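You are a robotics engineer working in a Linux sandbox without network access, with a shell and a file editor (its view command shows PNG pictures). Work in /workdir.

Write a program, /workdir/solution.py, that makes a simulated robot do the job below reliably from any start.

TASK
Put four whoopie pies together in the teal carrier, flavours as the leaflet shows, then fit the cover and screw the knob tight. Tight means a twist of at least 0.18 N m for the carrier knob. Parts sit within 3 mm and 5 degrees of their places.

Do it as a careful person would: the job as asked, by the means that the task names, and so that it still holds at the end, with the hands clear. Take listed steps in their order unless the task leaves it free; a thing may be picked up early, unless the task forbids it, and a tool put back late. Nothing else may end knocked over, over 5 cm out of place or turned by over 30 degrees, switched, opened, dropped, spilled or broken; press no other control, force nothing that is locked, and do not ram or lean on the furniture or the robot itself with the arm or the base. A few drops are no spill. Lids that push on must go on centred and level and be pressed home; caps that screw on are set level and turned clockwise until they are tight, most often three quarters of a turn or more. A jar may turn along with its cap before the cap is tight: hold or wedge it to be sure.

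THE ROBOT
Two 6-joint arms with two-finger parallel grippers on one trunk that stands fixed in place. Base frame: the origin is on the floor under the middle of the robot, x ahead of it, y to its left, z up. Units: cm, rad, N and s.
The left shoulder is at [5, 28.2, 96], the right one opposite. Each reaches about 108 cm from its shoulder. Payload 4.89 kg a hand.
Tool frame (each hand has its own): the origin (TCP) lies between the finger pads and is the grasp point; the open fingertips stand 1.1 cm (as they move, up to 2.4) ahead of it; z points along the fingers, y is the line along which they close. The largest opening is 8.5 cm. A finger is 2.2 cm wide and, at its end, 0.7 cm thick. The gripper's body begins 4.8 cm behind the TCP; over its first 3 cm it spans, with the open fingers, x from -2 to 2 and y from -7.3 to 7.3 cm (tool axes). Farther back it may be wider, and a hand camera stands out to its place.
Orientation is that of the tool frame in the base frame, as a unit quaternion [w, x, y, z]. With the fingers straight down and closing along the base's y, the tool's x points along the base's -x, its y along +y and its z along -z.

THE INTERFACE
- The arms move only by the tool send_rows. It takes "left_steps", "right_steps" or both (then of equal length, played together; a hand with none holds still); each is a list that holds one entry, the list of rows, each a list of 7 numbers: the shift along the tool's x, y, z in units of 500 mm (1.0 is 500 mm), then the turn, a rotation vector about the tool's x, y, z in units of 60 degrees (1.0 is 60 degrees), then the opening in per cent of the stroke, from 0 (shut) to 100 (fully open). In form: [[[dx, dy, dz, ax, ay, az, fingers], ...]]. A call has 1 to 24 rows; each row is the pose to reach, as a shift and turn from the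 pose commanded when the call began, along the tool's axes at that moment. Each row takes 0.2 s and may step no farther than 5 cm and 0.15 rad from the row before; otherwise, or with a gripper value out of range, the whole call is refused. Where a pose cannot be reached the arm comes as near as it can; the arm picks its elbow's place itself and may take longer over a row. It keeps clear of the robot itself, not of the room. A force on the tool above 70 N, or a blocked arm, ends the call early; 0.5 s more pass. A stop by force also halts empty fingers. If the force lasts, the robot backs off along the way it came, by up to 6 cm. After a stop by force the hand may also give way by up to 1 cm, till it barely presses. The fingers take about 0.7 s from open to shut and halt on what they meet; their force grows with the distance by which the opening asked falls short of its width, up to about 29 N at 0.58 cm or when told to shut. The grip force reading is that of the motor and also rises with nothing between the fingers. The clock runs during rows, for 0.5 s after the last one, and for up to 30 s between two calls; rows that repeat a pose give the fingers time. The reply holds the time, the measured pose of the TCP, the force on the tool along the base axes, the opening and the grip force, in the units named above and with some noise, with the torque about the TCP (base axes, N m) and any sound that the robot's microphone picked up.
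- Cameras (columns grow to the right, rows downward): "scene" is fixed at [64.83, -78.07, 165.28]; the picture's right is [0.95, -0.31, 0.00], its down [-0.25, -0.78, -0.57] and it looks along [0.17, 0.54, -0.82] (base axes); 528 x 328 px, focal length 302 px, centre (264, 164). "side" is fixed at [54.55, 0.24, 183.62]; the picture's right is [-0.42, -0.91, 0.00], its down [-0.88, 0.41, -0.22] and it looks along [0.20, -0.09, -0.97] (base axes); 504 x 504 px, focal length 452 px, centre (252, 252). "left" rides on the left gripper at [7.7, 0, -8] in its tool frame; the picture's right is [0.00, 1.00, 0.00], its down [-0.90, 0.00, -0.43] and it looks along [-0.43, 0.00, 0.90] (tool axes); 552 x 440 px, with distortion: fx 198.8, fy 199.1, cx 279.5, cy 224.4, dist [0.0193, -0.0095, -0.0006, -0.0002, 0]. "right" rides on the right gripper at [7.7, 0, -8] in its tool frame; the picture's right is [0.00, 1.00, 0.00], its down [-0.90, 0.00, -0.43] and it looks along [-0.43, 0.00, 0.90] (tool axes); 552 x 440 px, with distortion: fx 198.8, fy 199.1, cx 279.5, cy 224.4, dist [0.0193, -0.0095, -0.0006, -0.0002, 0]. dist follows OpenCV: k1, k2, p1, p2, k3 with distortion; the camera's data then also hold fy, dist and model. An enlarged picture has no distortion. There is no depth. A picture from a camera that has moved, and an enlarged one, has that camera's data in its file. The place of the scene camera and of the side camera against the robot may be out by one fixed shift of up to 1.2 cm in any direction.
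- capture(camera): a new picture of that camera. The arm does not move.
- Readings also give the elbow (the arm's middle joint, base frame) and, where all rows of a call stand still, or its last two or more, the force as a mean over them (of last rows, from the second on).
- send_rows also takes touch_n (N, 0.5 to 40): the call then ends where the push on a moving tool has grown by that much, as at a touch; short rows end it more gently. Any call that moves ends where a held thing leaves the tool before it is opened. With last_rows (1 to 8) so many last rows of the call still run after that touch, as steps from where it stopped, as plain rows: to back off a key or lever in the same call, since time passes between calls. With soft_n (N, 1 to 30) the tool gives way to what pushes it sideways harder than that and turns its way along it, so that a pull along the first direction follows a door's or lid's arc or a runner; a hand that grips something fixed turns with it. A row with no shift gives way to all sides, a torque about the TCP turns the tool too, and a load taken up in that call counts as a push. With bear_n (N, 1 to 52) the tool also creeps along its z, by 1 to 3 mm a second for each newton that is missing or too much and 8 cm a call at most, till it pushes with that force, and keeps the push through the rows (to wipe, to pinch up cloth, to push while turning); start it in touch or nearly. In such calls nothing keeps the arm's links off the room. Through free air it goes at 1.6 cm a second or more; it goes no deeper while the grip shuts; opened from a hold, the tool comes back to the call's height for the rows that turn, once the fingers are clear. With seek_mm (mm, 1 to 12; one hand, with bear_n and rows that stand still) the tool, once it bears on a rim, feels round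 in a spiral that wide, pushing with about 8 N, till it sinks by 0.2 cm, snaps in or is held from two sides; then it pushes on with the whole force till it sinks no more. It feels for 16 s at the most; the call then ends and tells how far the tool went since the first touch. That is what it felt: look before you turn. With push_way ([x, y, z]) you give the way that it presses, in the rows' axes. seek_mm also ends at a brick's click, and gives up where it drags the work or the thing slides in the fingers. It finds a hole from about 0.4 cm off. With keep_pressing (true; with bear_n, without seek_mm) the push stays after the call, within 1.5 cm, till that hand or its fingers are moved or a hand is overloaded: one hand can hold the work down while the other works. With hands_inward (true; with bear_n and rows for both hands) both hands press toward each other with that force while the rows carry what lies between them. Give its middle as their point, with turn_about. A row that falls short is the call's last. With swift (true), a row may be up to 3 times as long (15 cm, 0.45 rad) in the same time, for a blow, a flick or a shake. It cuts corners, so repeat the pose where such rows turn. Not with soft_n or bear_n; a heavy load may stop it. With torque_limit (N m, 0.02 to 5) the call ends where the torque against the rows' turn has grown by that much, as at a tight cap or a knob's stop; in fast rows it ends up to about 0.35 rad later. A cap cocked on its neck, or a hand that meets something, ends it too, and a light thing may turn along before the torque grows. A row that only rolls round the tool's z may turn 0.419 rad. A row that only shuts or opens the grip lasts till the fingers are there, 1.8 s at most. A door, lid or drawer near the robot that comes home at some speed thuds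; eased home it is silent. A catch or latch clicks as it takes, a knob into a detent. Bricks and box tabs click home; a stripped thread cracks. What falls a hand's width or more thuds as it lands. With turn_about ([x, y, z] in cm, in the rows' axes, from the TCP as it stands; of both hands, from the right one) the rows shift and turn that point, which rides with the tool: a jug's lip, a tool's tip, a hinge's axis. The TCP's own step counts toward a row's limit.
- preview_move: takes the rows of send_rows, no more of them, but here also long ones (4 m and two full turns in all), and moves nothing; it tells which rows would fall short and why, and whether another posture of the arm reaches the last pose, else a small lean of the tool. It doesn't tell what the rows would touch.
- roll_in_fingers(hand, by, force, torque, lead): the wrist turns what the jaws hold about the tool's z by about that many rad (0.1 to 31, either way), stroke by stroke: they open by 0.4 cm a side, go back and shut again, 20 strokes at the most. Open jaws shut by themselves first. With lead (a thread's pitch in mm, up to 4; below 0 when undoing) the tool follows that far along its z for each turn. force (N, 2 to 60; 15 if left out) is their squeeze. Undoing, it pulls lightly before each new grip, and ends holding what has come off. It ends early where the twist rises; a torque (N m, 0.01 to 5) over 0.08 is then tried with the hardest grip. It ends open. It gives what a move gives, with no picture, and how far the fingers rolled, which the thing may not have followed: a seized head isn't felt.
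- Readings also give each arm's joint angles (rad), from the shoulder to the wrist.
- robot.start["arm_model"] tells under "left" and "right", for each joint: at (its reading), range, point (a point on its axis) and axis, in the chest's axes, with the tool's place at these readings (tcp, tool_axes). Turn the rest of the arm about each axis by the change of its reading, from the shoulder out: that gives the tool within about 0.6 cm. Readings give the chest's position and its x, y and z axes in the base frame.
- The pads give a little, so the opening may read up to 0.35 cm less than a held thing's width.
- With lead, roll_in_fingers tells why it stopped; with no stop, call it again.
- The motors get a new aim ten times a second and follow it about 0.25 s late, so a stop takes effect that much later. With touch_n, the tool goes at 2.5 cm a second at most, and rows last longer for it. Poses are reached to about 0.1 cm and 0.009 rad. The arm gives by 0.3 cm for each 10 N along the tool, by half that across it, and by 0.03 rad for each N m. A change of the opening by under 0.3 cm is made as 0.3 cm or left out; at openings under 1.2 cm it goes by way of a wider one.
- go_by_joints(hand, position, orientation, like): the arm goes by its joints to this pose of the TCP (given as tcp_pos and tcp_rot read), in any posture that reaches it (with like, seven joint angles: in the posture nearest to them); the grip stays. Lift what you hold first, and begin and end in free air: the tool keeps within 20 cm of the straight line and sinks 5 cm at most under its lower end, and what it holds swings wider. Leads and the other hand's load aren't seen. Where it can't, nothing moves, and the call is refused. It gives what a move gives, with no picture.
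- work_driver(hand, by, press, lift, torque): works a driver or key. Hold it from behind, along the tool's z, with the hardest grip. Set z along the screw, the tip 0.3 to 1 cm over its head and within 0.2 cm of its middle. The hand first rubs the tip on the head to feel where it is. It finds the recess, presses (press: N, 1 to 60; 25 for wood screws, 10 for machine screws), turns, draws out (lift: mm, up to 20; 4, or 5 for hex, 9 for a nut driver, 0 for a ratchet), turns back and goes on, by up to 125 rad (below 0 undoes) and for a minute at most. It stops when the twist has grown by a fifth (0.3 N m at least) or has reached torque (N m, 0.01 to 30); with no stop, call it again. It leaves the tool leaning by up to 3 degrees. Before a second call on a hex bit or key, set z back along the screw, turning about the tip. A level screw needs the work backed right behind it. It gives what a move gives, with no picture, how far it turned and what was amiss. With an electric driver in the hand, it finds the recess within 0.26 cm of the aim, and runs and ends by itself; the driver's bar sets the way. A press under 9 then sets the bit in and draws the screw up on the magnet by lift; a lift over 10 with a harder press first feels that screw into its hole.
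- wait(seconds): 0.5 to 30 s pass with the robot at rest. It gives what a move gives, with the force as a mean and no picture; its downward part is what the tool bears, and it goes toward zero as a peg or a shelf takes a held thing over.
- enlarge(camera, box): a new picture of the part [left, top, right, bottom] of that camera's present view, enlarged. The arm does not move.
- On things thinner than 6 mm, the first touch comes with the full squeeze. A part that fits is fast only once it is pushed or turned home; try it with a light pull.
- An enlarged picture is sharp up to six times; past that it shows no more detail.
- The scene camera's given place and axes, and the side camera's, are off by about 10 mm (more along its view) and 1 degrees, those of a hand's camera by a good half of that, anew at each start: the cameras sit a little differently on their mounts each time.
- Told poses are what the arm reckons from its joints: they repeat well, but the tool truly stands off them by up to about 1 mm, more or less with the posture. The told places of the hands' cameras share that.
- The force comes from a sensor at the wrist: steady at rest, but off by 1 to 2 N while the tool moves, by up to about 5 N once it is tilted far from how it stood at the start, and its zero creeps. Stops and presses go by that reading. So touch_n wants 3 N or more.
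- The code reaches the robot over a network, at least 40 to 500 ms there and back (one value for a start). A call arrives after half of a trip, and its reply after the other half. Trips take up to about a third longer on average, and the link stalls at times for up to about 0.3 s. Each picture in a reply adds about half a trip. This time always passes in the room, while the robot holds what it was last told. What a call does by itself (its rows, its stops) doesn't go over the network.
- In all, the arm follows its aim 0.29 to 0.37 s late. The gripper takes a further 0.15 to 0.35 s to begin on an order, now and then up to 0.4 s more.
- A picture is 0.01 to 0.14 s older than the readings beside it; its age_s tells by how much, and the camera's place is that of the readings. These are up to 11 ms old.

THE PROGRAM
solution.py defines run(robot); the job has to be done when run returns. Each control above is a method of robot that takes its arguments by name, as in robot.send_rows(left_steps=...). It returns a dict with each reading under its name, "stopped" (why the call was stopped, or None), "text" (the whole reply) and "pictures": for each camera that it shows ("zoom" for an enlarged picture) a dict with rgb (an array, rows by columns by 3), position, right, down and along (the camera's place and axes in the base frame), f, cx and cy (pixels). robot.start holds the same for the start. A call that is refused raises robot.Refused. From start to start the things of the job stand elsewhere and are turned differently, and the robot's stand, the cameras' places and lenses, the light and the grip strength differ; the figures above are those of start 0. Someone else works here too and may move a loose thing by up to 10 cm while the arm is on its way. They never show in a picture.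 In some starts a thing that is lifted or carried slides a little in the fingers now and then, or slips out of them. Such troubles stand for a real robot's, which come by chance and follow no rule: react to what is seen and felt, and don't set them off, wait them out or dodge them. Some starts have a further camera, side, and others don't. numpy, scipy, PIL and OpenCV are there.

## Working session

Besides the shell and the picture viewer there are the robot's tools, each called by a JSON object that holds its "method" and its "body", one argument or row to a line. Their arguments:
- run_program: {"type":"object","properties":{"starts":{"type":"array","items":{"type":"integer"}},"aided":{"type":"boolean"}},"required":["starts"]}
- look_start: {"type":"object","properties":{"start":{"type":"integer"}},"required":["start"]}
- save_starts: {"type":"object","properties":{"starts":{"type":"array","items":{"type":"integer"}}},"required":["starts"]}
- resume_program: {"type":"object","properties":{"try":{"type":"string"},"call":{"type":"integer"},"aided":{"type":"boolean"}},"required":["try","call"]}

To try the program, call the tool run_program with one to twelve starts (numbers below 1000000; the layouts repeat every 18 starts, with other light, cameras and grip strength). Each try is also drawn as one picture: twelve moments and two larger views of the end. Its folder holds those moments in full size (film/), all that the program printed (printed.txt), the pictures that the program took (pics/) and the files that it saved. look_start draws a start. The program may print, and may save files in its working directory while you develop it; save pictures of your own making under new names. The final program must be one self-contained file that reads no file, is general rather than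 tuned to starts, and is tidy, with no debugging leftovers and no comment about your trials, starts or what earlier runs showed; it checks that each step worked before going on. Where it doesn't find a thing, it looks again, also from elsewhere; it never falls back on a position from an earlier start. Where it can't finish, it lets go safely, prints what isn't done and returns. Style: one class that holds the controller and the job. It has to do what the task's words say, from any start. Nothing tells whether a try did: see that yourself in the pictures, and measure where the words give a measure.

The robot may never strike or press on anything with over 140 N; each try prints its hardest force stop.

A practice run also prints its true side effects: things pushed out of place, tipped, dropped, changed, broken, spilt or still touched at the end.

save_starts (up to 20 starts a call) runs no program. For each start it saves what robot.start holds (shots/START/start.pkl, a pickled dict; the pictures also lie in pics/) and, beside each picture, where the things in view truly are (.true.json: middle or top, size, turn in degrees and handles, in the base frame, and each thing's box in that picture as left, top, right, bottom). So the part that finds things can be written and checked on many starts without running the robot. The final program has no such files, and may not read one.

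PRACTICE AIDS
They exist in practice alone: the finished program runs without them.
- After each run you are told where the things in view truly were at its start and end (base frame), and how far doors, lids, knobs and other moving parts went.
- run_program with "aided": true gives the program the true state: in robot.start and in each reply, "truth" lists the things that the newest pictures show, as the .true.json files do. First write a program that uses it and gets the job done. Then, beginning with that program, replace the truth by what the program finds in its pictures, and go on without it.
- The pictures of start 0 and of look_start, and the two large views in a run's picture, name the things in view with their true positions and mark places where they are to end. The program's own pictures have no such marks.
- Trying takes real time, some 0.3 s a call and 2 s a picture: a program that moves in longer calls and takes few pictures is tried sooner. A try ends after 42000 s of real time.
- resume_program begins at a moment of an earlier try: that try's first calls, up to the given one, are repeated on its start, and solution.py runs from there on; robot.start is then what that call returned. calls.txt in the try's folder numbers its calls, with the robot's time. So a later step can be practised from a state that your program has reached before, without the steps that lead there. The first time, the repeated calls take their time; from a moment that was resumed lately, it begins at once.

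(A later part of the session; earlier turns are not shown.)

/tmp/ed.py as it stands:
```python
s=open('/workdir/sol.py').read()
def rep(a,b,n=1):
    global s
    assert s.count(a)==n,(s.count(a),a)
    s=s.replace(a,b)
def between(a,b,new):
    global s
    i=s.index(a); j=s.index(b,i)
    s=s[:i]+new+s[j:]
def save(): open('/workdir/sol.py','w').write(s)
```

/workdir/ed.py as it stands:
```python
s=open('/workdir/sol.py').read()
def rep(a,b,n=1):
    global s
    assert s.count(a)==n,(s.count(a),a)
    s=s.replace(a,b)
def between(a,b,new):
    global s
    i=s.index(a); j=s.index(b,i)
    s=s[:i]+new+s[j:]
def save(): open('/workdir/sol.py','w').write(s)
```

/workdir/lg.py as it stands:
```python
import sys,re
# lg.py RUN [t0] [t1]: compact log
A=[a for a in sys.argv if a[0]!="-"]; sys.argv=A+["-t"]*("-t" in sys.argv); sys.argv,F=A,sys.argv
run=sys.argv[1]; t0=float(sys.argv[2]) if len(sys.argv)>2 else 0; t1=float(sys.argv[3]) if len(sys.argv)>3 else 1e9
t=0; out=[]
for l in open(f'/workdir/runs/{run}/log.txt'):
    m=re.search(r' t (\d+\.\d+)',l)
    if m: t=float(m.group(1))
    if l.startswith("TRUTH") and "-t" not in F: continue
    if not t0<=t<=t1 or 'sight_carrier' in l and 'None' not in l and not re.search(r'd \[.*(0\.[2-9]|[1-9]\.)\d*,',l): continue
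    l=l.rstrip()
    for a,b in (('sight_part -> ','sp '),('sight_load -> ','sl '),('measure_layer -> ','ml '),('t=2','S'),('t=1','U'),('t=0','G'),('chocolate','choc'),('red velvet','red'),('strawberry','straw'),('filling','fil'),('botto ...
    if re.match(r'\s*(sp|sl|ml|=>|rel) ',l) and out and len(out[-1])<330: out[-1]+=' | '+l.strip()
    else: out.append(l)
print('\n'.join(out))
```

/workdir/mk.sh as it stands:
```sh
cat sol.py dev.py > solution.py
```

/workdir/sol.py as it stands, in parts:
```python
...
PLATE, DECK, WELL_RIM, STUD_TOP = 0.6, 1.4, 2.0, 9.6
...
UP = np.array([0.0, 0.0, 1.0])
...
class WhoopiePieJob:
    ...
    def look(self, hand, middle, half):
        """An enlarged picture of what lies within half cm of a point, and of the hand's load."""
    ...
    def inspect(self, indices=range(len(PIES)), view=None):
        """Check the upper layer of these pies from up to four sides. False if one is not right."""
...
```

```bash
cd /workdir; python lg.py 025_start38 390 440 | cut -c1-330;  python lg.py 025_start38 808 860 | cut -c1-330; python lg.py 025_start42 870 906 | cut -c1-330; python lg.py 025_start44 420 1400 | grep -B3 -A4 -E "=> False" | cut -c1-330
```

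```text
      ! call 199 t 404 stopped in row 8 (R hand): the force on the tool changed by as much as was asked; the   [73.16,-37.23,77.72] gap 5.78 0 F [0,0.30,0.60] T [-0.01,0.04,-0.04]
      ~ move R [73.19,-37.28,2.8] None False calls 1 off [-0.03,0.05,0.9] yaw-20 lean-0 lower | => False
 recover t 404
 pick R <fil straw [73.19,-37.28,0.4] S> fil 0 t 406.40 | sp R <fil straw [73.17,-37.33,0.4] S> fil 13 = v55 | sp R <fil straw [73.21,-37.32,0.4] S> fil 5 = v56 | => True [0.0,0.0,2.43] 4.55 1.40 yaw-75 lean0 | sl v57 = True [0.06,0.0,2.43] 4.55 2 | sl v58 = True [0.06,-0.0,2.43] 4.55 1.90 | rel <fil straw [88.29,-7.7,3.21] S>
fit_cover t 808.60
 pick R <cover teal [81.56,-52.3,0.4] U> cover 0 t 808.60 | sp R <cover teal [81.56,-52.3,0.4] U> cover 13 = None | => False
 recover t 813.90
 pick R <cover teal [79.38,-50.1,0.4] G> cover 0 t 813.90 | sp R <cover teal [79.42,-50.09,0.4] S> cover 13 = v105 | sp R <cover teal [79.46,-50.12,0.4] S> cover 5 = v106 | => True [-0.05,0.0,8.88] 3.73 35.60 yaw0 lean-0 | sl v107 = True [-0.01,-0.0,8.88] 3.73 34.60 | sl v108 = True [-0.01,-0.0,8.88] 3.73 34.70 | rel <cover teal
 cover_is_on -> = True
 pies_are_whole -> = True
 pick R <cover teal [88.99,-53.7,0.46] S> cover 0 t 883.80 | sp R <cover teal [88.92,-53.74,0.4] S> cover 13 = v123 | sp R <cover teal [88.93,-53.73,0.4] S> cover 5 = v124 | => True [-0.01,0.0,8.98] 3.80 37.50 yaw-0 lean-0
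  squeezes -> R = False | sl v125 = False
      ~ move R [88.94,-53.72,19.58] None False calls 6 off [0.04,0.0,-2.35] yaw-0 lean-0 rise
 recover t 905.50
  survey 0 cover teal t 905.50
   inspect t 905.50 | ml v126 0 = [0.07,0.04] | ml v126 1 = [-0.03,0.06] | ml v126 2 = [-0.06,0.08] | ml v126 3 = [0.02,0.11] | => True
  survey -> = None <knob white [87.84,28.03,0.4] U>
   <cover teal [88.79,-53.94,0.4] U> {'R': np.float32(0.2711128),'L': np.float32(0.15087478)} [90.15,-17.38]
 pick R <bot choc [73.41,17.5,0.42] S> bot 4 t 496
      ~ move R [73.31,17.5,13.56] yaw-0 lean4 True calls 3 off [-0.08,-0.02,0.04] yaw0 lean4 travel | sp R <bot choc [73.43,17.5,0.4] S> bot 13 = v58 | sp R <bot choc [73.46,17.51,0.4] S> bot 5 = v59 | => True [0.1,-0.0,3.03] 4.98 1.60 yaw-0 lean4 | sl v60 = True [-0.16,-0.0,4.04] 4.98 1.70 | sl v61 = True [-0.15,-0.0,4.04] 4.98
 rel <bot choc [81.14,-6.16,1.44] S>
 inspect [3] t 546.20 | ml v62 3 = [-0.4,-0.05] | ml v63 3 = [-0.4,-0.04] | ml v64 3 = [-0.38,-0.07] | ml v65 3 = [-0.39,-0.05] | => False
add_layer 3 t 561.10
 pick R <bot choc [80.69,-6.24,1.4] G> bot 0 t 561.10 | sp R <bot choc [80.68,-6.26,1.4] S> bot 13 = v66 | sp R <bot choc [80.71,-6.22,1.4] S> bot 5 = v67 | => True [0.02,-0.0,2.95] 5.02 1.40 yaw-0 lean-0 | sl v68 = True [-0.05,-0.0,2.95] 5.02 2 | sl v69 = True [-0.05,-0.0,2.95] 5.02 1.40 | rel <bot choc [81.34,-6.2,1.46] S>
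 inspect [3] t 605.10 | ml v70 3 = [0.2,-0.01] | ml v71 3 = [0.19,-0.03] | => True
inspect t 610.60 | ml v72 0 = [-0.03,0.06] | ml v72 1 = [-0.01,-0.05] | ml v72 2 = [-0.07,-0.0] | ml v72 3 = [0.19,-0.02] | ml v73 3 = [0.19,-0.02] | => True
--
 pick L <top choc [82.61,24.52,0.4] U> top 0 t 1038.40 | sp L <top choc [82.61,24.53,0.4] S> top 13 = v119 | sp L <top choc [82.62,24.56,0.4] S> top 5 = v120 | => True [-0.03,0.0,2.33] 5.02 2.20 yaw-0 lean0
 put_down [73.39,17.5,0.4] t 1060 | rel <top choc [73.34,17.48,0.48] S>
 recover t 1075.20
 pick R <top choc [73.34,17.48,0.48] S> top 0 t 1075.20 | sp R <top choc [73.43,17.48,0.4] S> top 13 = v121 | => False
 recover t 1084
 pick R <top choc [73.43,17.48,0.4] S> top 4 t 1086.40 | sp R <top choc [73.43,17.49,0.4] S> top 13 = v122 | sp R <top choc [73.44,17.5,0.4] S> top 5 = v123 | => True [0.06,0.0,2.33] 5.09 1.60 yaw-0 lean4 | sl v124 = True [0.05,0.0,2.33] 5.09 1.20 | sl v125 = True [-0.0,-0.0,2.33] 5.09 1.70 | rel <top choc [89.22,-15.13,4.53] S>
 inspect [2] t 1130.80 | ml v126 2 = [0.05,-0.02] | => True
add_layer 3 t 1130.80
--
 put_down [73.39,17.5,0.4] t 1160.70 | rel <top choc [73.38,17.52,0.44] S>
 recover t 1177.30
 pick R <top choc [73.38,17.52,0.44] S> top 4 t 1177.30 | sp R <top choc [73.43,17.49,0.4] S> top 13 = v130 | sp R <top choc [73.45,17.51,0.4] S> top 5 = v131 | => True [0.04,0.0,2.19] 4.98 1.30 yaw0 lean4 | sl v132 = True [-0.0,-0.0,2.19] 4.98 1.20 | sl v133 = True [0.05,-0.0,2.19] 4.98 1 | rel <top choc [81.29,-6.22,4.55] S>
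 inspect [3] t 1227.60 | ml v134 3 = [0.21,-0.02] | ml v135 3 = [0.22,-0.03] | ml v136 3 = [0.23,-0.04] | ml v137 3 = [0.22,-0.04] | => False
add_layer 3 t 1241.60
 pick R <top choc [81.31,-6.21,4.5] G> top 0 t 1241.60 | sp R <top choc [81.3,-6.24,4.5] S> top 13 = v138 | sp R <top choc [81.33,-6.2,4.5] S> top 5 = v139 | => True [0.02,0.0,2.28] 5.09 1.30 yaw-35 lean0 | sl v140 = True [0.0,-0.0,2.28] 5.09 1.20 | sl v141 = True [0.03,-0.0,2.28] 5.09 1.10 | rel <top choc [81.18,-6.2,4.49] S>
 inspect [3] t 1287 | ml v142 3 = [0.1,0.02] | => True
inspect t 1287 | ml v143 0 = [0.15,0.06] | ml v143 1 = [0.06,-0.01] | ml v143 2 = [0.05,-0.01] | ml v143 3 = [0.11,-0.02] | ml v144 0 = [0.15,0.04] | => True
```

```bash
cd /workdir; python lg.py 025_start42 835 884 | cut -c1-330; python lg.py 025_start42 590 636 | cut -c1-330; python lg.py 025_start42 929 | cut -c1-250
```

```text
      ! call 490 t 866.40 stopped in row 17 (R hand): the force on the tool changed by as much as was asked; the  [90.05,-17.43,84.42] gap 3.80 36.80 F [-0.10,1.20,-2.30] T [-0.13,-0.08,0.02]
      ~ move R [90.08,-17.38,10.2] None False calls 1 off [-0.03,-0.05,0.19] yaw-10 lean0 lower
 recover t 866.40
  put_down [88.95,-53.7,0.4] t 866.40 | rel <cover teal [88.99,-53.7,0.46] S>
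 pick R <cover teal [88.99,-53.7,0.46] S> cover 0 t 883.80 | sp R <cover teal [88.92,-53.74,0.4] S> cover 13 = v123 | sp R <cover teal [88.93,-53.73,0.4] S> cover 5 = v124 | => True [-0.01,0.0,8.98] 3.80 37.50 yaw-0 lean-0
  squeezes -> R = False | sl v125 = False
      ~ move R [88.94,-53.72,19.58] None False calls 6 off [0.04,0.0,-2.35] yaw-0 lean-0 rise
 inspect [0] t 601 | ml v85 0 = [0.09,0.02] | => True
add_layer 1 t 601
 find_relay_spot -> <top vanilla [91.86,11.35,0.4] U> top = [75.3,7.9,0.4]
 pick L <top vanilla [91.86,11.35,0.4] U> top 4 t 606.80 | sp L <top vanilla [91.9,11.36,0.4] S> top 13 = v87 | sp L <top vanilla [91.91,11.36,0.4] S> top 5 = v88 | => True [0.09,0.0,2.32] 4.92 1.20 yaw0 lean4
 put_down [75.3,7.9,0.4] t 626.30
   squeezes -> L = False | sl v89 = False
      ~ move L [75.23,7.9,5.72] yaw-0 lean4 False calls 6 off [-0.03,0.09,0.09] yaw0 lean4 carry_over
 recover t 634.30
 pick R <cover teal [88.79,-53.94,0.4] U> cover 0 t 929.50 | sp R <cover teal [88.82,-53.9,0.4] S> cover 13 = v133 | sp R <cover teal [88.79,-53.88,0.4] S> cover 5 = v134 | => True [-0.05,-0.0,8.87] 3.80 37.40 yaw-0 lean0 | sl v135 = True [-0.07,-0.0
 cover_is_on -> = True
 pies_are_whole -> = True
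fit_knob t 979.50
 find_relay_spot -> <knob white [87.84,28.03,0.4] U> knob = [75.3,7.9,0.4]
 pick L <knob white [87.84,28.03,0.4] U> knob 0 t 988.30 | sp L <knob white [87.83,28.08,0.4] S> knob 13 = v140 | sp L <knob white [87.85,28.04,0.4] S> knob 5 = v141 | => True [-0.04,0.0,3.91] 3.28 22.60 yaw0 lean-0
 put_down [75.3,7.9,0.4] t 1009.70 | rel <knob white [75.34,7.94,0.45] S>
 recover t 1024.50
 pick R <knob white [75.34,7.94,0.45] S> knob 0 t 1024.50 | sp R <knob white [75.43,7.97,0.4] S> knob 13 = v142 | sp R <knob white [75.47,7.94,0.4] S> knob 5 = v143 | => True [0.0,0.0,3.93] 3.28 24 yaw0 lean-0 | sl v144 = True [0.07,0.0,3.93] 3.28 24
      ! call 602 t 1061.90 stopped in row 11 (R hand): the force on the tool changed by as much as was asked; the  [90.24,-17.36,87.07] gap 3.28 25 F [-0.10,0.60,-0.10] T [-0.07,-0.15,0.02]
      ~ move R [90.19,-17.38,12.73] None False calls 1 off [0.05,0.02,0.31] yaw-0 lean0 lower
      ! call 603 t 1063.60   [90.24,-17.36,87.07] gap 3.28 24.40 F [-1.80,0.30,6.40] T [-0.08,-0.11,0.01]
 tighten t 1063.60
      ! call 604 t 1134   [90.09,-17.29,86.77] gap 4.88 0 F [-0.20,0.70,-0.70] T [-0.08,-0.04,0] 18.15
      ! call 605 t 1205   [90.24,-17.30,86.63] gap 4.88 0.10 F [-0.90,-0.20,-0.30] T [0.04,-0.13,0.01] 15.71
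      ! call 606 t 1243.70 the twist at the wrist rose to the torque asked for  [90.07,-17.20,86.62] gap 4.88 0 F [-0.60,0.10,-0.70] T [0.01,-0.10,0] 3.96
      ! call 612 t 1253   [90.05,-17.21,86.64] gap 3.28 37.80 F [-4.60,0.70,15.20] T [0.12,0.04,0.36]
  twist -> = 0.34
END t 1263.30 calls 617 pics 145 real 1558.59
```

```bash
cd /workdir; cat > q.py <<'EOF'
exec(open('/workdir/ed.py').read())
between("        good = self.inspect([index], self.look(","    def build_pies","""        self.inspect([index], self.look('right', self.carrier + DECK * UP, 12.0))
        self.trim += 0.3 * np.clip(rot.T @ (meant - layer.offset), -0.15, 0.15)

""")
save()
EOF
python q.py; sh mk.sh; python -c "import solution"
```

```text
(no output)
```

{"method": "run_program", "body": {
  "starts": [43,47,33,50,51,52,53,54,55,56,57,58],
  "aided": true
}}

```text
start 43: the program ran to its end; ended at 1173 s after 499 calls; force stops 0; side effects: none; picture: runs/029_start43/film.png
truly, at the start (base frame, cm): pie carrier middle [80.7, -16.7, 78.8], turned -96.0 degrees; chocolate cake cap middle [80.5, 6.5, 75.3], turned -169.0 degrees; marshmallow filling middle [85.5, -35.5, 75.0], turned -91.0 degrees; chocolate cake cap middle [78.9, 15.0, 75.3], turned -79.0 degrees; red velvet cake cap middle [72.1, 4.9, 75.3], turned -129.0 degrees; marshmallow filling middle [68.5, -43.1, 75.0], turned -91.0 degrees; red velvet cake cap middle [87.4, 16.6, 75.3], turned -9.0 degrees; chocolate cake cap middle [77.3, 23.4, 75.3], turned -89.0 degrees; mint filling middle [68.7, -35.1, 75.0], turned -91.0 degrees; chocolate cake cap middle [68.9, 21.8, 75.3], turned 61.0 degrees; vanilla cake cap middle [70.5, 13.4, 75.3], turned -49.0 degrees; strawberry filling middle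 [77.0, -35.3, 75.0], turned -91.0 degrees; vanilla cake cap middle [89.0, 8.1, 75.3], turned 131.0 degrees; carrier cover middle [82.1, -51.7, 78.3], turned -91.0 degrees; carrier knob middle [85.8, 25.0, 75.9], turned -79.0 degrees
truly, at the end (base frame, cm): pie carrier middle [80.7, -16.7, 78.8], turned -96.0 degrees; chocolate cake cap middle [84.4, -21.3, 76.3], turned -172.0 degrees; marshmallow filling middle [77.0, -12.0, 77.8], turned -138.0 degrees; chocolate cake cap middle [77.0, -12.0, 79.4], turned -104.0 degrees; red velvet cake cap middle [76.0, -20.3, 76.3], turned -130.0 degrees; marshmallow filling middle [76.1, -20.4, 77.8], turned -92.0 degrees; red velvet cake cap middle [76.1, -20.4, 79.4], turned 7.0 degrees; chocolate cake cap middle [77.0, -12.0, 76.3], turned -92.0 degrees; mint filling middle [84.4, -21.2, 77.8], turned -97.0 degrees; chocolate cake cap middle [84.4, -21.3, 79.4], turned 20.0 degrees; vanilla cake cap middle [85.3, -12.9, 76.3], turned -49.0 degrees; strawberry filling middle [85.4, -12.9, 77.8], turned -61.0 degrees; vanilla cake cap middle [85.4, -12.9, 79.4], turned 131.0 degrees; carrier cover middle [80.7, -16.6, 78.5], turned -96.0 degrees; carrier knob middle [80.7, -16.7, 83.9], turned -90.0 degrees; filling tray middle [78.8, -46.8, 74.5], turned -91.0 degrees
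Done: four pies are in the carrier, the cover is on and the knob is tight.

start 47: the program ran to its end; ended at 1017 s after 501 calls; force stops 0; side effects: none; picture: runs/029_start47/film.png
truly, at the start (base frame, cm): pie carrier middle [76.7, -16.4, 78.8], turned 5.0 degrees; chocolate cake cap middle [82.2, 5.4, 75.3], turned -167.0 degrees; marshmallow filling middle [84.7, -35.2, 75.0], turned -86.0 degrees; chocolate cake cap middle [80.3, 13.8, 75.3], turned -77.0 degrees; red velvet cake cap middle [73.9, 3.4, 75.3], turned -127.0 degrees; marshmallow filling middle [68.5, -44.5, 75.0], turned -86.0 degrees; red velvet cake cap middle [88.6, 15.7, 75.3], turned -7.0 degrees; chocolate cake cap middle [78.3, 22.1, 75.3], turned -87.0 degrees; mint filling middle [67.9, -36.5, 75.0], turned -86.0 degrees; chocolate cake cap middle [69.9, 20.2, 75.3], turned 63.0 degrees; vanilla cake cap middle [71.9, 11.8, 75.3], turned -47.0 degrees; strawberry filling middle [76.2, -35.9, 75.0], turned -86.0 degrees; vanilla cake cap middle [90.6, 7.4, 75.3], turned 133.0 degrees; carrier cover middle [82.8, -51.7, 78.3], turned -86.0 degrees; carrier knob middle [86.7, 24.1, 75.9], turned -77.0 degrees; cake tray middle [80.3, 13.8, 74.5], turned -77.0 degrees
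truly, at the end (base frame, cm): pie carrier middle [76.6, -16.4, 78.8], turned 5.0 degrees; chocolate cake cap middle [72.1, -12.5, 76.3], turned -162.0 degrees; marshmallow filling middle [72.1, -12.5, 77.8], turned -132.0 degrees; chocolate cake cap middle [72.1, -12.5, 79.4], turned -91.0 degrees; red velvet cake cap middle [72.8, -21.0, 76.3], turned -123.0 degrees; marshmallow filling middle [72.8, -21.0, 77.8], turned -81.0 degrees; red velvet cake cap middle [72.8, -21.0, 79.4], turned 16.0 degrees; chocolate cake cap middle [81.2, -20.2, 76.3], turned -81.0 degrees; mint filling middle [81.2, -20.3, 77.8], turned -81.0 degrees; chocolate cake cap middle [81.2, -20.4, 79.4], turned 38.0 degrees; vanilla cake cap middle [80.5, -11.9, 76.3], turned -41.0 degrees; strawberry filling middle [80.5, -11.9, 77.8], turned -45.0 degrees; vanilla cake cap middle [80.6, -11.8, 79.4], turned 140.0 degrees; carrier cover middle [76.7, -16.4, 78.5], turned -80.0 degrees; carrier knob middle [76.6, -16.4, 83.9], turned -88.0 degrees; filling tray middle [79.1, -47.2, 74.5], turned -86.0 degrees
Done: four pies are in the carrier, the cover is on and the knob is tight.

start 33: the program ran to its end; ended at 1236 s after 574 calls; force stops 0; side effects: none; picture: runs/029_start33/film.png
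truly, at the start (base frame, cm): pie carrier middle [81.7, -13.4, 78.8], turned -91.0 degrees; chocolate cake cap middle [81.6, 6.3, 75.3], turned -173.0 degrees; marshmallow filling middle [80.6, -30.9, 75.0], turned -89.0 degrees; chocolate cake cap middle [80.6, 14.8, 75.3], turned -83.0 degrees; red velvet cake cap middle [73.1, 5.2, 75.3], turned -133.0 degrees; marshmallow filling middle [64.0, -39.2, 75.0], turned -89.0 degrees; red velvet cake cap middle [89.2, 15.8, 75.3], turned -13.0 degrees; chocolate cake cap middle [79.6, 23.3, 75.3], turned -93.0 degrees; mint filling middle [63.8, -31.3, 75.0], turned -89.0 degrees; chocolate cake cap middle [71.1, 22.3, 75.3], turned 57.0 degrees; vanilla cake cap middle [72.1, 13.8, 75.3], turned -53.0 degrees; strawberry filling middle [72.1, -31.1, 75.0], turned -89.0 degrees; vanilla cake cap middle [90.2, 7.3, 75.3], turned 127.0 degrees; carrier cover middle [77.9, -47.2, 78.3], turned -89.0 degrees; carrier knob middle [88.1, 24.4, 75.9], turned -83.0 degrees; filling tray middle [74.4, -42.5, 74.5], turned -89.0 degrees
truly, at the end (base frame, cm): pie carrier middle [81.7, -13.3, 78.8], turned -91.0 degrees; chocolate cake cap middle [86.0, -17.6, 76.3], turned 176.0 degrees; marshmallow filling middle [77.5, -9.1, 77.8], turned -135.0 degrees; chocolate cake cap middle [77.6, -9.1, 79.4], turned -117.0 degrees; red velvet cake cap middle [77.5, -17.5, 76.3], turned -137.0 degrees; marshmallow filling middle [77.4, -17.4, 77.8], turned -89.0 degrees; red velvet cake cap middle [77.4, -17.4, 79.4], turned -16.0 degrees; chocolate cake cap middle [77.5, -9.1, 76.3], turned -93.0 degrees; mint filling middle [85.9, -17.6, 77.8], turned -89.0 degrees; chocolate cake cap middle [85.8, -17.6, 79.4], turned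 7.0 degrees; vanilla cake cap middle [86.0, -9.2, 76.3], turned -50.0 degrees; strawberry filling middle [86.0, -9.2, 77.8], turned -53.0 degrees; vanilla cake cap middle [85.9, -9.2, 79.4], turned 127.0 degrees; carrier cover middle [81.7, -13.4, 78.5], turned -89.0 degrees; carrier knob middle [81.7, -13.3, 83.9], turned -95.0 degrees; filling tray middle [74.4, -42.5, 74.5], turned -89.0 degrees
Done: four pies are in the carrier, the cover is on and the knob is tight.

start 50: the program ran to its end; ended at 1098 s after 553 calls; force stops 0; side effects: none; picture: runs/029_start50/film.png
truly, at the start (base frame, cm): pie carrier middle [77.2, -14.5, 78.8], turned -87.0 degrees; chocolate cake cap middle [74.6, 10.5, 75.3], turned 169.0 degrees; marshmallow filling middle [82.1, -31.6, 75.0], turned -89.0 degrees; chocolate cake cap middle [76.1, 18.9, 75.3], turned -101.0 degrees; red velvet cake cap middle [66.1, 12.1, 75.3], turned -151.0 degrees; marshmallow filling middle [65.5, -39.9, 75.0], turned -89.0 degrees; red velvet cake cap middle [84.6, 17.3, 75.3], turned -31.0 degrees; chocolate cake cap middle [77.7, 27.4, 75.3], turned -111.0 degrees; mint filling middle [65.3, -31.9, 75.0], turned -89.0 degrees; chocolate cake cap middle [69.3, 29.0, 75.3], turned 39.0 degrees; vanilla cake cap middle [67.7, 20.5, 75.3], turned -71.0 degrees; strawberry filling middle [73.6, -31.8, 75.0], turned -89.0 degrees; vanilla cake cap middle [83.0, 8.9, 75.3], turned 109.0 degrees; carrier cover middle [79.3, -48.0, 78.3], turned -89.0 degrees; carrier knob middle [86.2, 25.8, 75.9], turned -101.0 degrees; filling tray middle [75.8, -43.2, 74.5], turned -89.0 degrees
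truly, at the end (base frame, cm): pie carrier middle [77.2, -14.5, 78.8], turned -87.0 degrees; chocolate cake cap middle [81.7, -18.6, 76.3], turned -160.0 degrees; marshmallow filling middle [72.9, -10.4, 77.8], turned -135.0 degrees; chocolate cake cap middle [81.6, -18.6, 79.4], turned -140.0 degrees; red velvet cake cap middle [73.2, -18.9, 76.3], turned -150.0 degrees; marshmallow filling middle [73.1, -18.9, 77.8], turned -88.0 degrees; red velvet cake cap middle [73.1, -18.8, 79.4], turned -72.0 degrees; chocolate cake cap middle [72.8, -10.5, 76.3], turned -145.0 degrees; mint filling middle [81.6, -18.6, 77.8], turned -88.0 degrees; chocolate cake cap middle [72.8, -10.4, 79.4], turned -17.0 degrees; vanilla cake cap middle [81.3, -10.1, 76.3], turned -66.0 degrees; strawberry filling middle [81.3, -10.1, 77.8], turned -154.0 degrees; vanilla cake cap middle [81.3, -10.1, 79.4], turned 69.0 degrees; carrier cover middle [77.2, -14.5, 78.5], turned -89.0 degrees; carrier knob middle [77.2, -14.5, 83.9], turned -115.0 degrees; filling tray middle [75.8, -43.2, 74.5], turned -89.0 degrees
Done: four pies are in the carrier, the cover is on and the knob is tight.

start 51: the program ran to its end; ended at 906 s after 498 calls; force stops 0; side effects: none; picture: runs/029_start51/film.png
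truly, at the start (base frame, cm): pie carrier middle [81.7, -13.3, 78.8], turned -91.0 degrees; chocolate cake cap middle [81.6, 6.3, 75.3], turned -173.0 degrees; marshmallow filling middle [80.7, -30.8, 75.0], turned -89.0 degrees; chocolate cake cap middle [80.6, 14.8, 75.3], turned -83.0 degrees; red velvet cake cap middle [73.1, 5.3, 75.3], turned -133.0 degrees; marshmallow filling middle [64.0, -39.2, 75.0], turned -89.0 degrees; red velvet cake cap middle [89.2, 15.9, 75.3], turned -13.0 degrees; chocolate cake cap middle [79.6, 23.4, 75.3], turned -93.0 degrees; mint filling middle [63.9, -31.2, 75.0], turned -89.0 degrees; chocolate cake cap middle [71.0, 22.3, 75.3], turned 57.0 degrees; vanilla cake cap middle [72.1, 13.8, 75.3], turned -53.0 degrees; strawberry filling middle [72.2, -31.0, 75.0], turned -89.0 degrees; vanilla cake cap middle [90.2, 7.3, 75.3], turned 127.0 degrees; carrier cover middle [77.9, -47.2, 78.3], turned -89.0 degrees; carrier knob middle [88.1, 24.4, 75.9], turned -83.0 degrees; cake tray middle [80.6, 14.8, 74.5], turned -83.0 degrees
truly, at the end (base frame, cm): pie carrier middle [73.6, -12.7, 78.8], turned -90.0 degrees; chocolate cake cap middle [77.8, -17.0, 76.3], turned -178.0 degrees; marshmallow filling middle [69.4, -8.5, 77.8], turned -135.0 degrees; chocolate cake cap middle [69.5, -8.4, 79.4], turned -66.0 degrees; red velvet cake cap middle [69.4, -17.0, 76.3], turned -133.0 degrees; marshmallow filling middle [69.4, -17.0, 77.8], turned -86.0 degrees; red velvet cake cap middle [69.4, -16.9, 79.4], turned -15.0 degrees; chocolate cake cap middle [69.5, -8.5, 76.3], turned -93.0 degrees; mint filling middle [77.9, -17.0, 77.8], turned -89.0 degrees; chocolate cake cap middle [77.9, -17.0, 79.4], turned 7.0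 degrees; vanilla cake cap middle [77.9, -8.5, 76.3], turned -53.0 degrees; strawberry filling middle [77.9, -8.6, 77.8], turned -53.0 degrees; vanilla cake cap middle [77.9, -8.6, 79.4], turned 127.0 degrees; carrier cover middle [73.6, -12.8, 78.5], turned -89.0 degrees; carrier knob middle [88.1, 24.4, 75.9], turned -83.0 degrees; filling tray middle [74.4, -42.5, 74.5], turned -89.0 degrees
Stopped: the carrier cannot be found again. Not done: 0 of the 12 pie layers, the cover, the knob.

start 52: the program ran to its end; ended at 1295 s after 628 calls; force stops 0; side effects: none; picture: runs/029_start52/film.png
truly, at the start (base frame, cm): pie carrier middle [88.4, -7.9, 78.8], turned -91.0 degrees; chocolate cake cap middle [82.9, 13.2, 75.3], turned -173.0 degrees; marshmallow filling middle [89.8, -29.1, 75.0], turned -98.0 degrees; chocolate cake cap middle [81.8, 21.8, 75.3], turned -83.0 degrees; red velvet cake cap middle [74.4, 12.1, 75.3], turned -133.0 degrees; marshmallow filling middle [72.0, -34.6, 75.0], turned -98.0 degrees; red velvet cake cap middle [90.4, 22.8, 75.3], turned -13.0 degrees; chocolate cake cap middle [80.8, 30.3, 75.3], turned -93.0 degrees; mint filling middle [73.1, -26.6, 75.0], turned -98.0 degrees; chocolate cake cap middle [72.2, 29.2, 75.3], turned 57.0 degrees; vanilla cake cap middle [73.3, 20.7, 75.3], turned -53.0 degrees; strawberry filling middle [81.3, -27.8, 75.0], turned -98.0 degrees; vanilla cake cap middle [91.4, 14.3, 75.3], turned 127.0 degrees; carrier cover middle [84.3, -44.8, 78.3], turned -98.0 degrees; carrier knob middle [89.3, 31.4, 75.9], turned -83.0 degrees; filling tray middle [81.7, -39.5, 74.5], turned -98.0 degrees
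truly, at the end (base frame, cm): pie carrier middle [88.3, -7.9, 78.8], turned -92.0 degrees; chocolate cake cap middle [92.4, -12.3, 76.3], turned -167.0 degrees; marshmallow filling middle [84.3, -3.6, 77.8], turned -135.0 degrees; chocolate cake cap middle [84.3, -3.4, 79.4], turned -112.0 degrees; red velvet cake cap middle [83.9, -12.0, 76.3], turned -134.0 degrees; marshmallow filling middle [83.9, -12.1, 77.8], turned -94.0 degrees; red velvet cake cap middle [83.9, -12.0, 79.4], turned -16.0 degrees; chocolate cake cap middle [84.3, -3.6, 76.3], turned -93.0 degrees; mint filling middle [92.4, -12.2, 77.8], turned -89.0 degrees; chocolate cake cap middle [92.4, -12.3, 79.4], turned 57.0 degrees; vanilla cake cap middle [92.6, -3.8, 76.3], turned -42.0 degrees; strawberry filling middle [92.7, -3.9, 77.8], turned -63.0 degrees; vanilla cake cap middle [92.7, -3.9, 79.4], turned 137.0 degrees; carrier cover middle [88.3, -7.9, 78.5], turned -99.0 degrees; carrier knob middle [88.3, -7.9, 83.9], turned -92.0 degrees; filling tray middle [81.7, -39.5, 74.5], turned -98.0 degrees
Done: four pies are in the carrier, the cover is on and the knob is tight.

start 53: the program ran to its end; ended at 1181 s after 564 calls; force stops 0; side effects: none; picture: runs/029_start53/film.png
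truly, at the start (base frame, cm): pie carrier middle [83.0, -10.9, 78.8], turned -98.0 degrees; chocolate cake cap middle [81.3, 10.4, 75.3], turned 179.0 degrees; marshmallow filling middle [87.6, -33.8, 75.0], turned -90.0 degrees; chocolate cake cap middle [81.4, 19.0, 75.3], turned -91.0 degrees; red velvet cake cap middle [72.7, 10.6, 75.3], turned -141.0 degrees; marshmallow filling middle [70.7, -41.6, 75.0], turned -90.0 degrees; red velvet cake cap middle [90.0, 18.8, 75.3], turned -21.0 degrees; chocolate cake cap middle [81.6, 27.6, 75.3], turned -101.0 degrees; mint filling middle [70.8, -33.6, 75.0], turned -90.0 degrees; chocolate cake cap middle [73.0, 27.8, 75.3], turned 49.0 degrees; vanilla cake cap middle [72.8, 19.2, 75.3], turned -61.0 degrees; strawberry filling middle [79.1, -33.7, 75.0], turned -90.0 degrees; vanilla cake cap middle [89.9, 10.2, 75.3], turned 119.0 degrees; carrier cover middle [84.4, -50.0, 78.3], turned -90.0 degrees; carrier knob middle [90.2, 27.4, 75.9], turned -91.0 degrees; cake tray middle [81.4, 19.0, 74.5], turned -91.0 degrees
truly, at the end (base frame, cm): pie carrier middle [83.0, -10.8, 78.8], turned -97.0 degrees; chocolate cake cap middle [86.7, -15.5, 76.3], turned -106.0 degrees; marshmallow filling middle [79.4, -6.0, 77.8], turned -135.0 degrees; chocolate cake cap middle [79.4, -5.9, 79.4], turned -131.0 degrees; red velvet cake cap middle [78.1, -14.3, 76.3], turned -140.0 degrees; marshmallow filling middle [78.2, -14.3, 77.8], turned -91.0 degrees; red velvet cake cap middle [78.2, -14.4, 79.4], turned -21.0 degrees; chocolate cake cap middle [79.4, -6.0, 76.3], turned -108.0 degrees; mint filling middle [86.6, -15.5, 77.8], turned -95.0 degrees; chocolate cake cap middle [86.6, -15.5, 79.4], turned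 7.0 degrees; vanilla cake cap middle [87.8, -7.1, 76.3], turned -61.0 degrees; strawberry filling middle [87.8, -7.1, 77.8], turned -55.0 degrees; vanilla cake cap middle [87.8, -7.1, 79.4], turned 119.0 degrees; carrier cover middle [83.0, -10.7, 78.5], turned -101.0 degrees; carrier knob middle [83.0, -10.8, 83.9], turned -103.0 degrees; filling tray middle [81.0, -45.2, 74.5], turned -90.0 degrees
Done: four pies are in the carrier, the cover is on and the knob is tight.

start 54: the program ran to its end; ended at 1128 s after 664 calls; force stops 0; side effects: none; picture: runs/029_start54/film.png
truly, at the start (base frame, cm): pie carrier middle [88.3, -14.3, 78.8], turned -91.0 degrees; chocolate cake cap middle [86.5, 8.5, 75.3], turned -162.0 degrees; marshmallow filling middle [87.4, -36.5, 75.0], turned -77.0 degrees; chocolate cake cap middle [83.8, 16.6, 75.3], turned -72.0 degrees; red velvet cake cap middle [78.3, 5.7, 75.3], turned -122.0 degrees; marshmallow filling middle [72.7, -48.0, 75.0], turned -77.0 degrees; red velvet cake cap middle [91.9, 19.3, 75.3], turned -2.0 degrees; chocolate cake cap middle [81.0, 24.8, 75.3], turned -82.0 degrees; mint filling middle [71.0, -40.2, 75.0], turned -77.0 degrees; chocolate cake cap middle [72.9, 22.1, 75.3], turned 68.0 degrees; vanilla cake cap middle [75.6, 13.9, 75.3], turned -42.0 degrees; strawberry filling middle [79.1, -38.4, 75.0], turned -77.0 degrees; vanilla cake cap middle [94.6, 11.2, 75.3], turned 138.0 degrees; carrier cover middle [87.9, -53.1, 78.3], turned -77.0 degrees; carrier knob middle [89.2, 27.5, 75.9], turned -72.0 degrees; cake tray middle [83.8, 16.6, 74.5], turned -72.0 degrees
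truly, at the end (base frame, cm): pie carrier middle [88.3, -14.3, 78.8], turned -91.0 degrees; chocolate cake cap middle [92.4, -18.7, 76.3], turned -165.0 degrees; marshmallow filling middle [84.1, -10.0, 77.8], turned -27.0 degrees; chocolate cake cap middle [92.5, -18.7, 81.2], turned -105.0 degrees; red velvet cake cap middle [84.0, -18.4, 76.3], turned -121.0 degrees; marshmallow filling middle [84.0, -18.4, 77.8], turned -76.0 degrees; red velvet cake cap middle [84.0, -18.4, 79.4], turned 4.0 degrees; chocolate cake cap middle [84.1, -9.9, 76.3], turned -81.0 degrees; chocolate cake cap middle [92.3, -18.6, 79.4], turned 31.0 degrees; vanilla cake cap middle [92.7, -10.2, 76.3], turned -37.0 degrees; strawberry filling middle [92.5, -10.1, 77.8], turned -58.0 degrees; vanilla cake cap middle [92.6, -10.2, 79.4], turned 145.0 degrees; carrier cover middle [87.9, -53.1, 78.3], turned -77.0 degrees; carrier knob middle [89.2, 27.5, 75.9], turned -72.0 degrees; filling tray middle [83.5, -49.1, 74.5], turned -77.0 degrees; cake tray middle [83.8, 16.6, 74.5], turned -72.0 degrees
Stopped: no chocolate top can be found. Not done: 2 of the 12 pie layers, the cover, the knob.

start 55: the program ran to its end; ended at 1161 s after 557 calls; force stops 0; side effects: none; picture: runs/029_start55/film.png
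truly, at the start (base frame, cm): pie carrier middle [84.8, -7.7, 78.8], turned -96.0 degrees; chocolate cake cap middle [74.5, 14.4, 75.3], turned 174.0 degrees; marshmallow filling middle [85.7, -30.2, 75.0], turned -97.0 degrees; chocolate cake cap middle [75.4, 23.0, 75.3], turned -96.0 degrees; red velvet cake cap middle [65.9, 15.4, 75.3], turned -146.0 degrees; marshmallow filling middle [68.1, -36.3, 75.0], turned -97.0 degrees; red velvet cake cap middle [84.0, 22.0, 75.3], turned -26.0 degrees; chocolate cake cap middle [76.3, 31.5, 75.3], turned -106.0 degrees; mint filling middle [69.0, -28.3, 75.0], turned -97.0 degrees; chocolate cake cap middle [67.8, 32.5, 75.3], turned 44.0 degrees; vanilla cake cap middle [66.9, 23.9, 75.3], turned -66.0 degrees; strawberry filling middle [77.2, -29.3, 75.0], turned -97.0 degrees; vanilla cake cap middle [83.0, 13.5, 75.3], turned 114.0 degrees; carrier cover middle [80.7, -46.1, 78.3], turned -97.0 degrees; carrier knob middle [84.9, 30.6, 75.9], turned -96.0 degrees; cake tray middle [75.4, 23.0, 74.5], turned -96.0 degrees
truly, at the end (base frame, cm): pie carrier middle [84.9, -7.6, 78.8], turned -95.0 degrees; chocolate cake cap middle [88.8, -12.3, 76.3], turned 167.0 degrees; marshmallow filling middle [81.1, -2.9, 77.8], turned -137.0 degrees; chocolate cake cap middle [88.8, -12.4, 79.4], turned -132.0 degrees; red velvet cake cap middle [80.3, -11.5, 76.3], turned -145.0 degrees; marshmallow filling middle [80.3, -11.4, 77.8], turned -91.0 degrees; red velvet cake cap middle [80.3, -11.4, 79.4], turned -15.0 degrees; chocolate cake cap middle [81.1, -2.9, 76.3], turned -109.0 degrees; mint filling middle [88.8, -12.3, 77.8], turned -101.0 degrees; chocolate cake cap middle [81.1, -2.9, 79.4], turned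 11.0 degrees; vanilla cake cap middle [89.6, -3.8, 76.3], turned -66.0 degrees; strawberry filling middle [89.5, -3.9, 77.8], turned -45.0 degrees; vanilla cake cap middle [89.5, -3.9, 79.4], turned 133.0 degrees; carrier cover middle [85.0, -7.6, 78.5], turned -101.0 degrees; carrier knob middle [84.9, -7.6, 83.9], turned -112.0 degrees; filling tray middle [77.9, -40.9, 74.5], turned -97.0 degrees
Done: four pies are in the carrier, the cover is on and the knob is tight.

start 56: the program ran to its end; ended at 1151 s after 502 calls; force stops 0; side effects: none; picture: runs/029_start56/film.png
truly, at the start (base frame, cm): pie carrier middle [83.5, -11.4, 78.8], turned 83.0 degrees; chocolate cake cap middle [74.8, 9.9, 75.3], turned 169.0 degrees; marshmallow filling middle [81.5, -35.7, 75.0], turned -79.0 degrees; chocolate cake cap middle [76.4, 18.4, 75.3], turned -101.0 degrees; red velvet cake cap middle [66.3, 11.5, 75.3], turned -151.0 degrees; marshmallow filling middle [66.5, -46.7, 75.0], turned -79.0 degrees; red velvet cake cap middle [84.8, 16.8, 75.3], turned -31.0 degrees; chocolate cake cap middle [78.0, 26.8, 75.3], turned -111.0 degrees; mint filling middle [65.0, -38.9, 75.0], turned -79.0 degrees; chocolate cake cap middle [69.5, 28.4, 75.3], turned 39.0 degrees; vanilla cake cap middle [67.9, 19.9, 75.3], turned -71.0 degrees; strawberry filling middle [73.1, -37.3, 75.0], turned -79.0 degrees; vanilla cake cap middle [83.2, 8.3, 75.3], turned 109.0 degrees; carrier cover middle [81.5, -52.3, 78.3], turned -79.0 degrees; carrier knob middle [86.4, 25.2, 75.9], turned -101.0 degrees
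truly, at the end (base frame, cm): pie carrier middle [83.6, -11.4, 78.8], turned 83.0 degrees; chocolate cake cap middle [87.3, -16.1, 76.3], turned 163.0 degrees; marshmallow filling middle [79.9, -6.8, 77.8], turned -29.0 degrees; chocolate cake cap middle [87.2, -16.2, 79.4], turned -147.0 degrees; red velvet cake cap middle [78.8, -15.1, 76.3], turned -151.0 degrees; marshmallow filling middle [78.9, -15.1, 77.8], turned -79.0 degrees; red velvet cake cap middle [78.8, -15.1, 79.4], turned -20.0 degrees; chocolate cake cap middle [79.8, -6.7, 76.3], turned -120.0 degrees; mint filling middle [87.3, -16.1, 77.8], turned -84.0 degrees; chocolate cake cap middle [79.9, -6.7, 79.4], turned 1.0 degrees; vanilla cake cap middle [88.3, -7.7, 76.3], turned -72.0 degrees; strawberry filling middle [88.2, -7.7, 77.8], turned -60.0 degrees; vanilla cake cap middle [88.3, -7.7, 79.4], turned 108.0 degrees; carrier cover middle [83.6, -11.4, 78.5], turned -83.0 degrees; carrier knob middle [83.6, -11.4, 83.9], turned -113.0 degrees; filling tray middle [77.3, -48.2, 74.5], turned -79.0 degrees
Done: four pies are in the carrier, the cover is on and the knob is tight.

start 57: the program ran to its end; ended at 1265 s after 655 calls; force stops 0; side effects: none; picture: runs/029_start57/film.png
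truly, at the start (base frame, cm): pie carrier middle [82.8, -12.9, 78.8], turned -79.0 degrees; chocolate cake cap middle [82.4, 10.2, 75.3], turned -176.0 degrees; marshmallow filling middle [91.6, -37.7, 75.0], turned -97.0 degrees; chocolate cake cap middle [81.8, 18.8, 75.3], turned -86.0 degrees; red velvet cake cap middle [73.8, 9.6, 75.3], turned -136.0 degrees; marshmallow filling middle [74.0, -43.7, 75.0], turned -97.0 degrees; red velvet cake cap middle [90.3, 19.5, 75.3], turned -16.0 degrees; chocolate cake cap middle [81.1, 27.4, 75.3], turned -96.0 degrees; mint filling middle [74.9, -35.7, 75.0], turned -97.0 degrees; chocolate cake cap middle [72.5, 26.7, 75.3], turned 54.0 degrees; vanilla cake cap middle [73.2, 18.2, 75.3], turned -56.0 degrees; strawberry filling middle [83.2, -36.7, 75.0], turned -97.0 degrees; vanilla cake cap middle [91.0, 10.9, 75.3], turned 124.0 degrees; carrier cover middle [86.7, -53.5, 78.3], turned -97.0 degrees; carrier knob middle [89.7, 28.1, 75.9], turned -86.0 degrees
truly, at the end (base frame, cm): pie carrier middle [82.9, -12.9, 78.8], turned -80.0 degrees; chocolate cake cap middle [77.9, -9.5, 76.3], turned -170.0 degrees; marshmallow filling middle [77.9, -9.5, 77.8], turned -134.0 degrees; chocolate cake cap middle [77.9, -9.4, 79.4], turned -105.0 degrees; red velvet cake cap middle [79.4, -17.9, 76.3], turned -126.0 degrees; marshmallow filling middle [79.4, -17.8, 77.8], turned -82.0 degrees; red velvet cake cap middle [79.3, -17.7, 79.4], turned -10.0 degrees; chocolate cake cap middle [87.9, -16.3, 76.3], turned -82.0 degrees; mint filling middle [87.8, -16.4, 77.8], turned -98.0 degrees; chocolate cake cap middle [87.8, -16.3, 79.4], turned -13.0 degrees; vanilla cake cap middle [86.4, -7.9, 76.3],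 turned -42.0 degrees; strawberry filling middle [86.4, -7.9, 77.8], turned -56.0 degrees; vanilla cake cap middle [86.5, -8.0, 79.4], turned -179.0 degrees; carrier cover middle [82.9, -12.9, 78.5], turned -87.0 degrees; carrier knob middle [82.9, -12.9, 83.9], turned -93.0 degrees; filling tray middle [83.8, -48.4, 74.5], turned -97.0 degrees
Done: four pies are in the carrier, the cover is on and the knob is tight.

start 58: the program ran to its end; ended at 1280 s after 581 calls; force stops 0; side effects: none; picture: runs/029_start58/film.png
truly, at the start (base frame, cm): pie carrier middle [88.1, -12.2, 78.8], turned -101.0 degrees; chocolate cake cap middle [81.3, 10.6, 75.3], turned 173.0 degrees; marshmallow filling middle [93.0, -32.4, 75.0], turned -94.0 degrees; chocolate cake cap middle [82.3, 19.2, 75.3], turned -97.0 degrees; red velvet cake cap middle [72.7, 11.7, 75.3], turned -147.0 degrees; marshmallow filling middle [75.7, -39.3, 75.0], turned -94.0 degrees; red velvet cake cap middle [90.8, 18.1, 75.3], turned -27.0 degrees; chocolate cake cap middle [83.4, 27.7, 75.3], turned -107.0 degrees; mint filling middle [76.3, -31.3, 75.0], turned -94.0 degrees; chocolate cake cap middle [74.8, 28.8, 75.3], turned 43.0 degrees; vanilla cake cap middle [73.8, 20.2, 75.3], turned -67.0 degrees; strawberry filling middle [84.5, -31.9, 75.0], turned -94.0 degrees; vanilla cake cap middle [89.8, 9.6, 75.3], turned 113.0 degrees; carrier cover middle [88.8, -48.5, 78.3], turned -94.0 degrees; carrier knob middle [91.9, 26.7, 75.9], turned -97.0 degrees; cake tray middle [82.3, 19.2, 74.5], turned -97.0 degrees
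truly, at the end (base frame, cm): pie carrier middle [88.1, -12.2, 78.8], turned -101.0 degrees; chocolate cake cap middle [91.3, -17.2, 76.3], turned -112.0 degrees; marshmallow filling middle [84.7, -7.3, 77.8], turned -104.0 degrees; chocolate cake cap middle [91.4, -17.2, 79.4], turned -138.0 degrees; red velvet cake cap middle [83.1, -15.7, 76.3], turned -147.0 degrees; marshmallow filling middle [83.1, -15.6, 77.8], turned -95.0 degrees; red velvet cake cap middle [83.0, -15.6, 79.4], turned -45.0 degrees; chocolate cake cap middle [84.7, -7.3, 76.3], turned -116.0 degrees; mint filling middle [91.4, -17.2, 77.8], turned -104.0 degrees; chocolate cake cap middle [84.6, -7.3, 79.4], turned 4.0 degrees; vanilla cake cap middle [93.1, -8.9, 76.3], turned -72.0 degrees; strawberry filling middle [93.0, -8.9, 77.8], turned -94.0 degrees; vanilla cake cap middle [93.0, -8.9, 79.4], turned 112.0 degrees; carrier cover middle [88.1, -12.3, 78.5], turned -107.0 degrees; carrier knob middle [88.1, -12.2, 83.9], turned -110.0 degrees; filling tray middle [85.8, -43.5, 74.5], turned -94.0 degrees
Done: four pies are in the carrier, the cover is on and the knob is tight.
```

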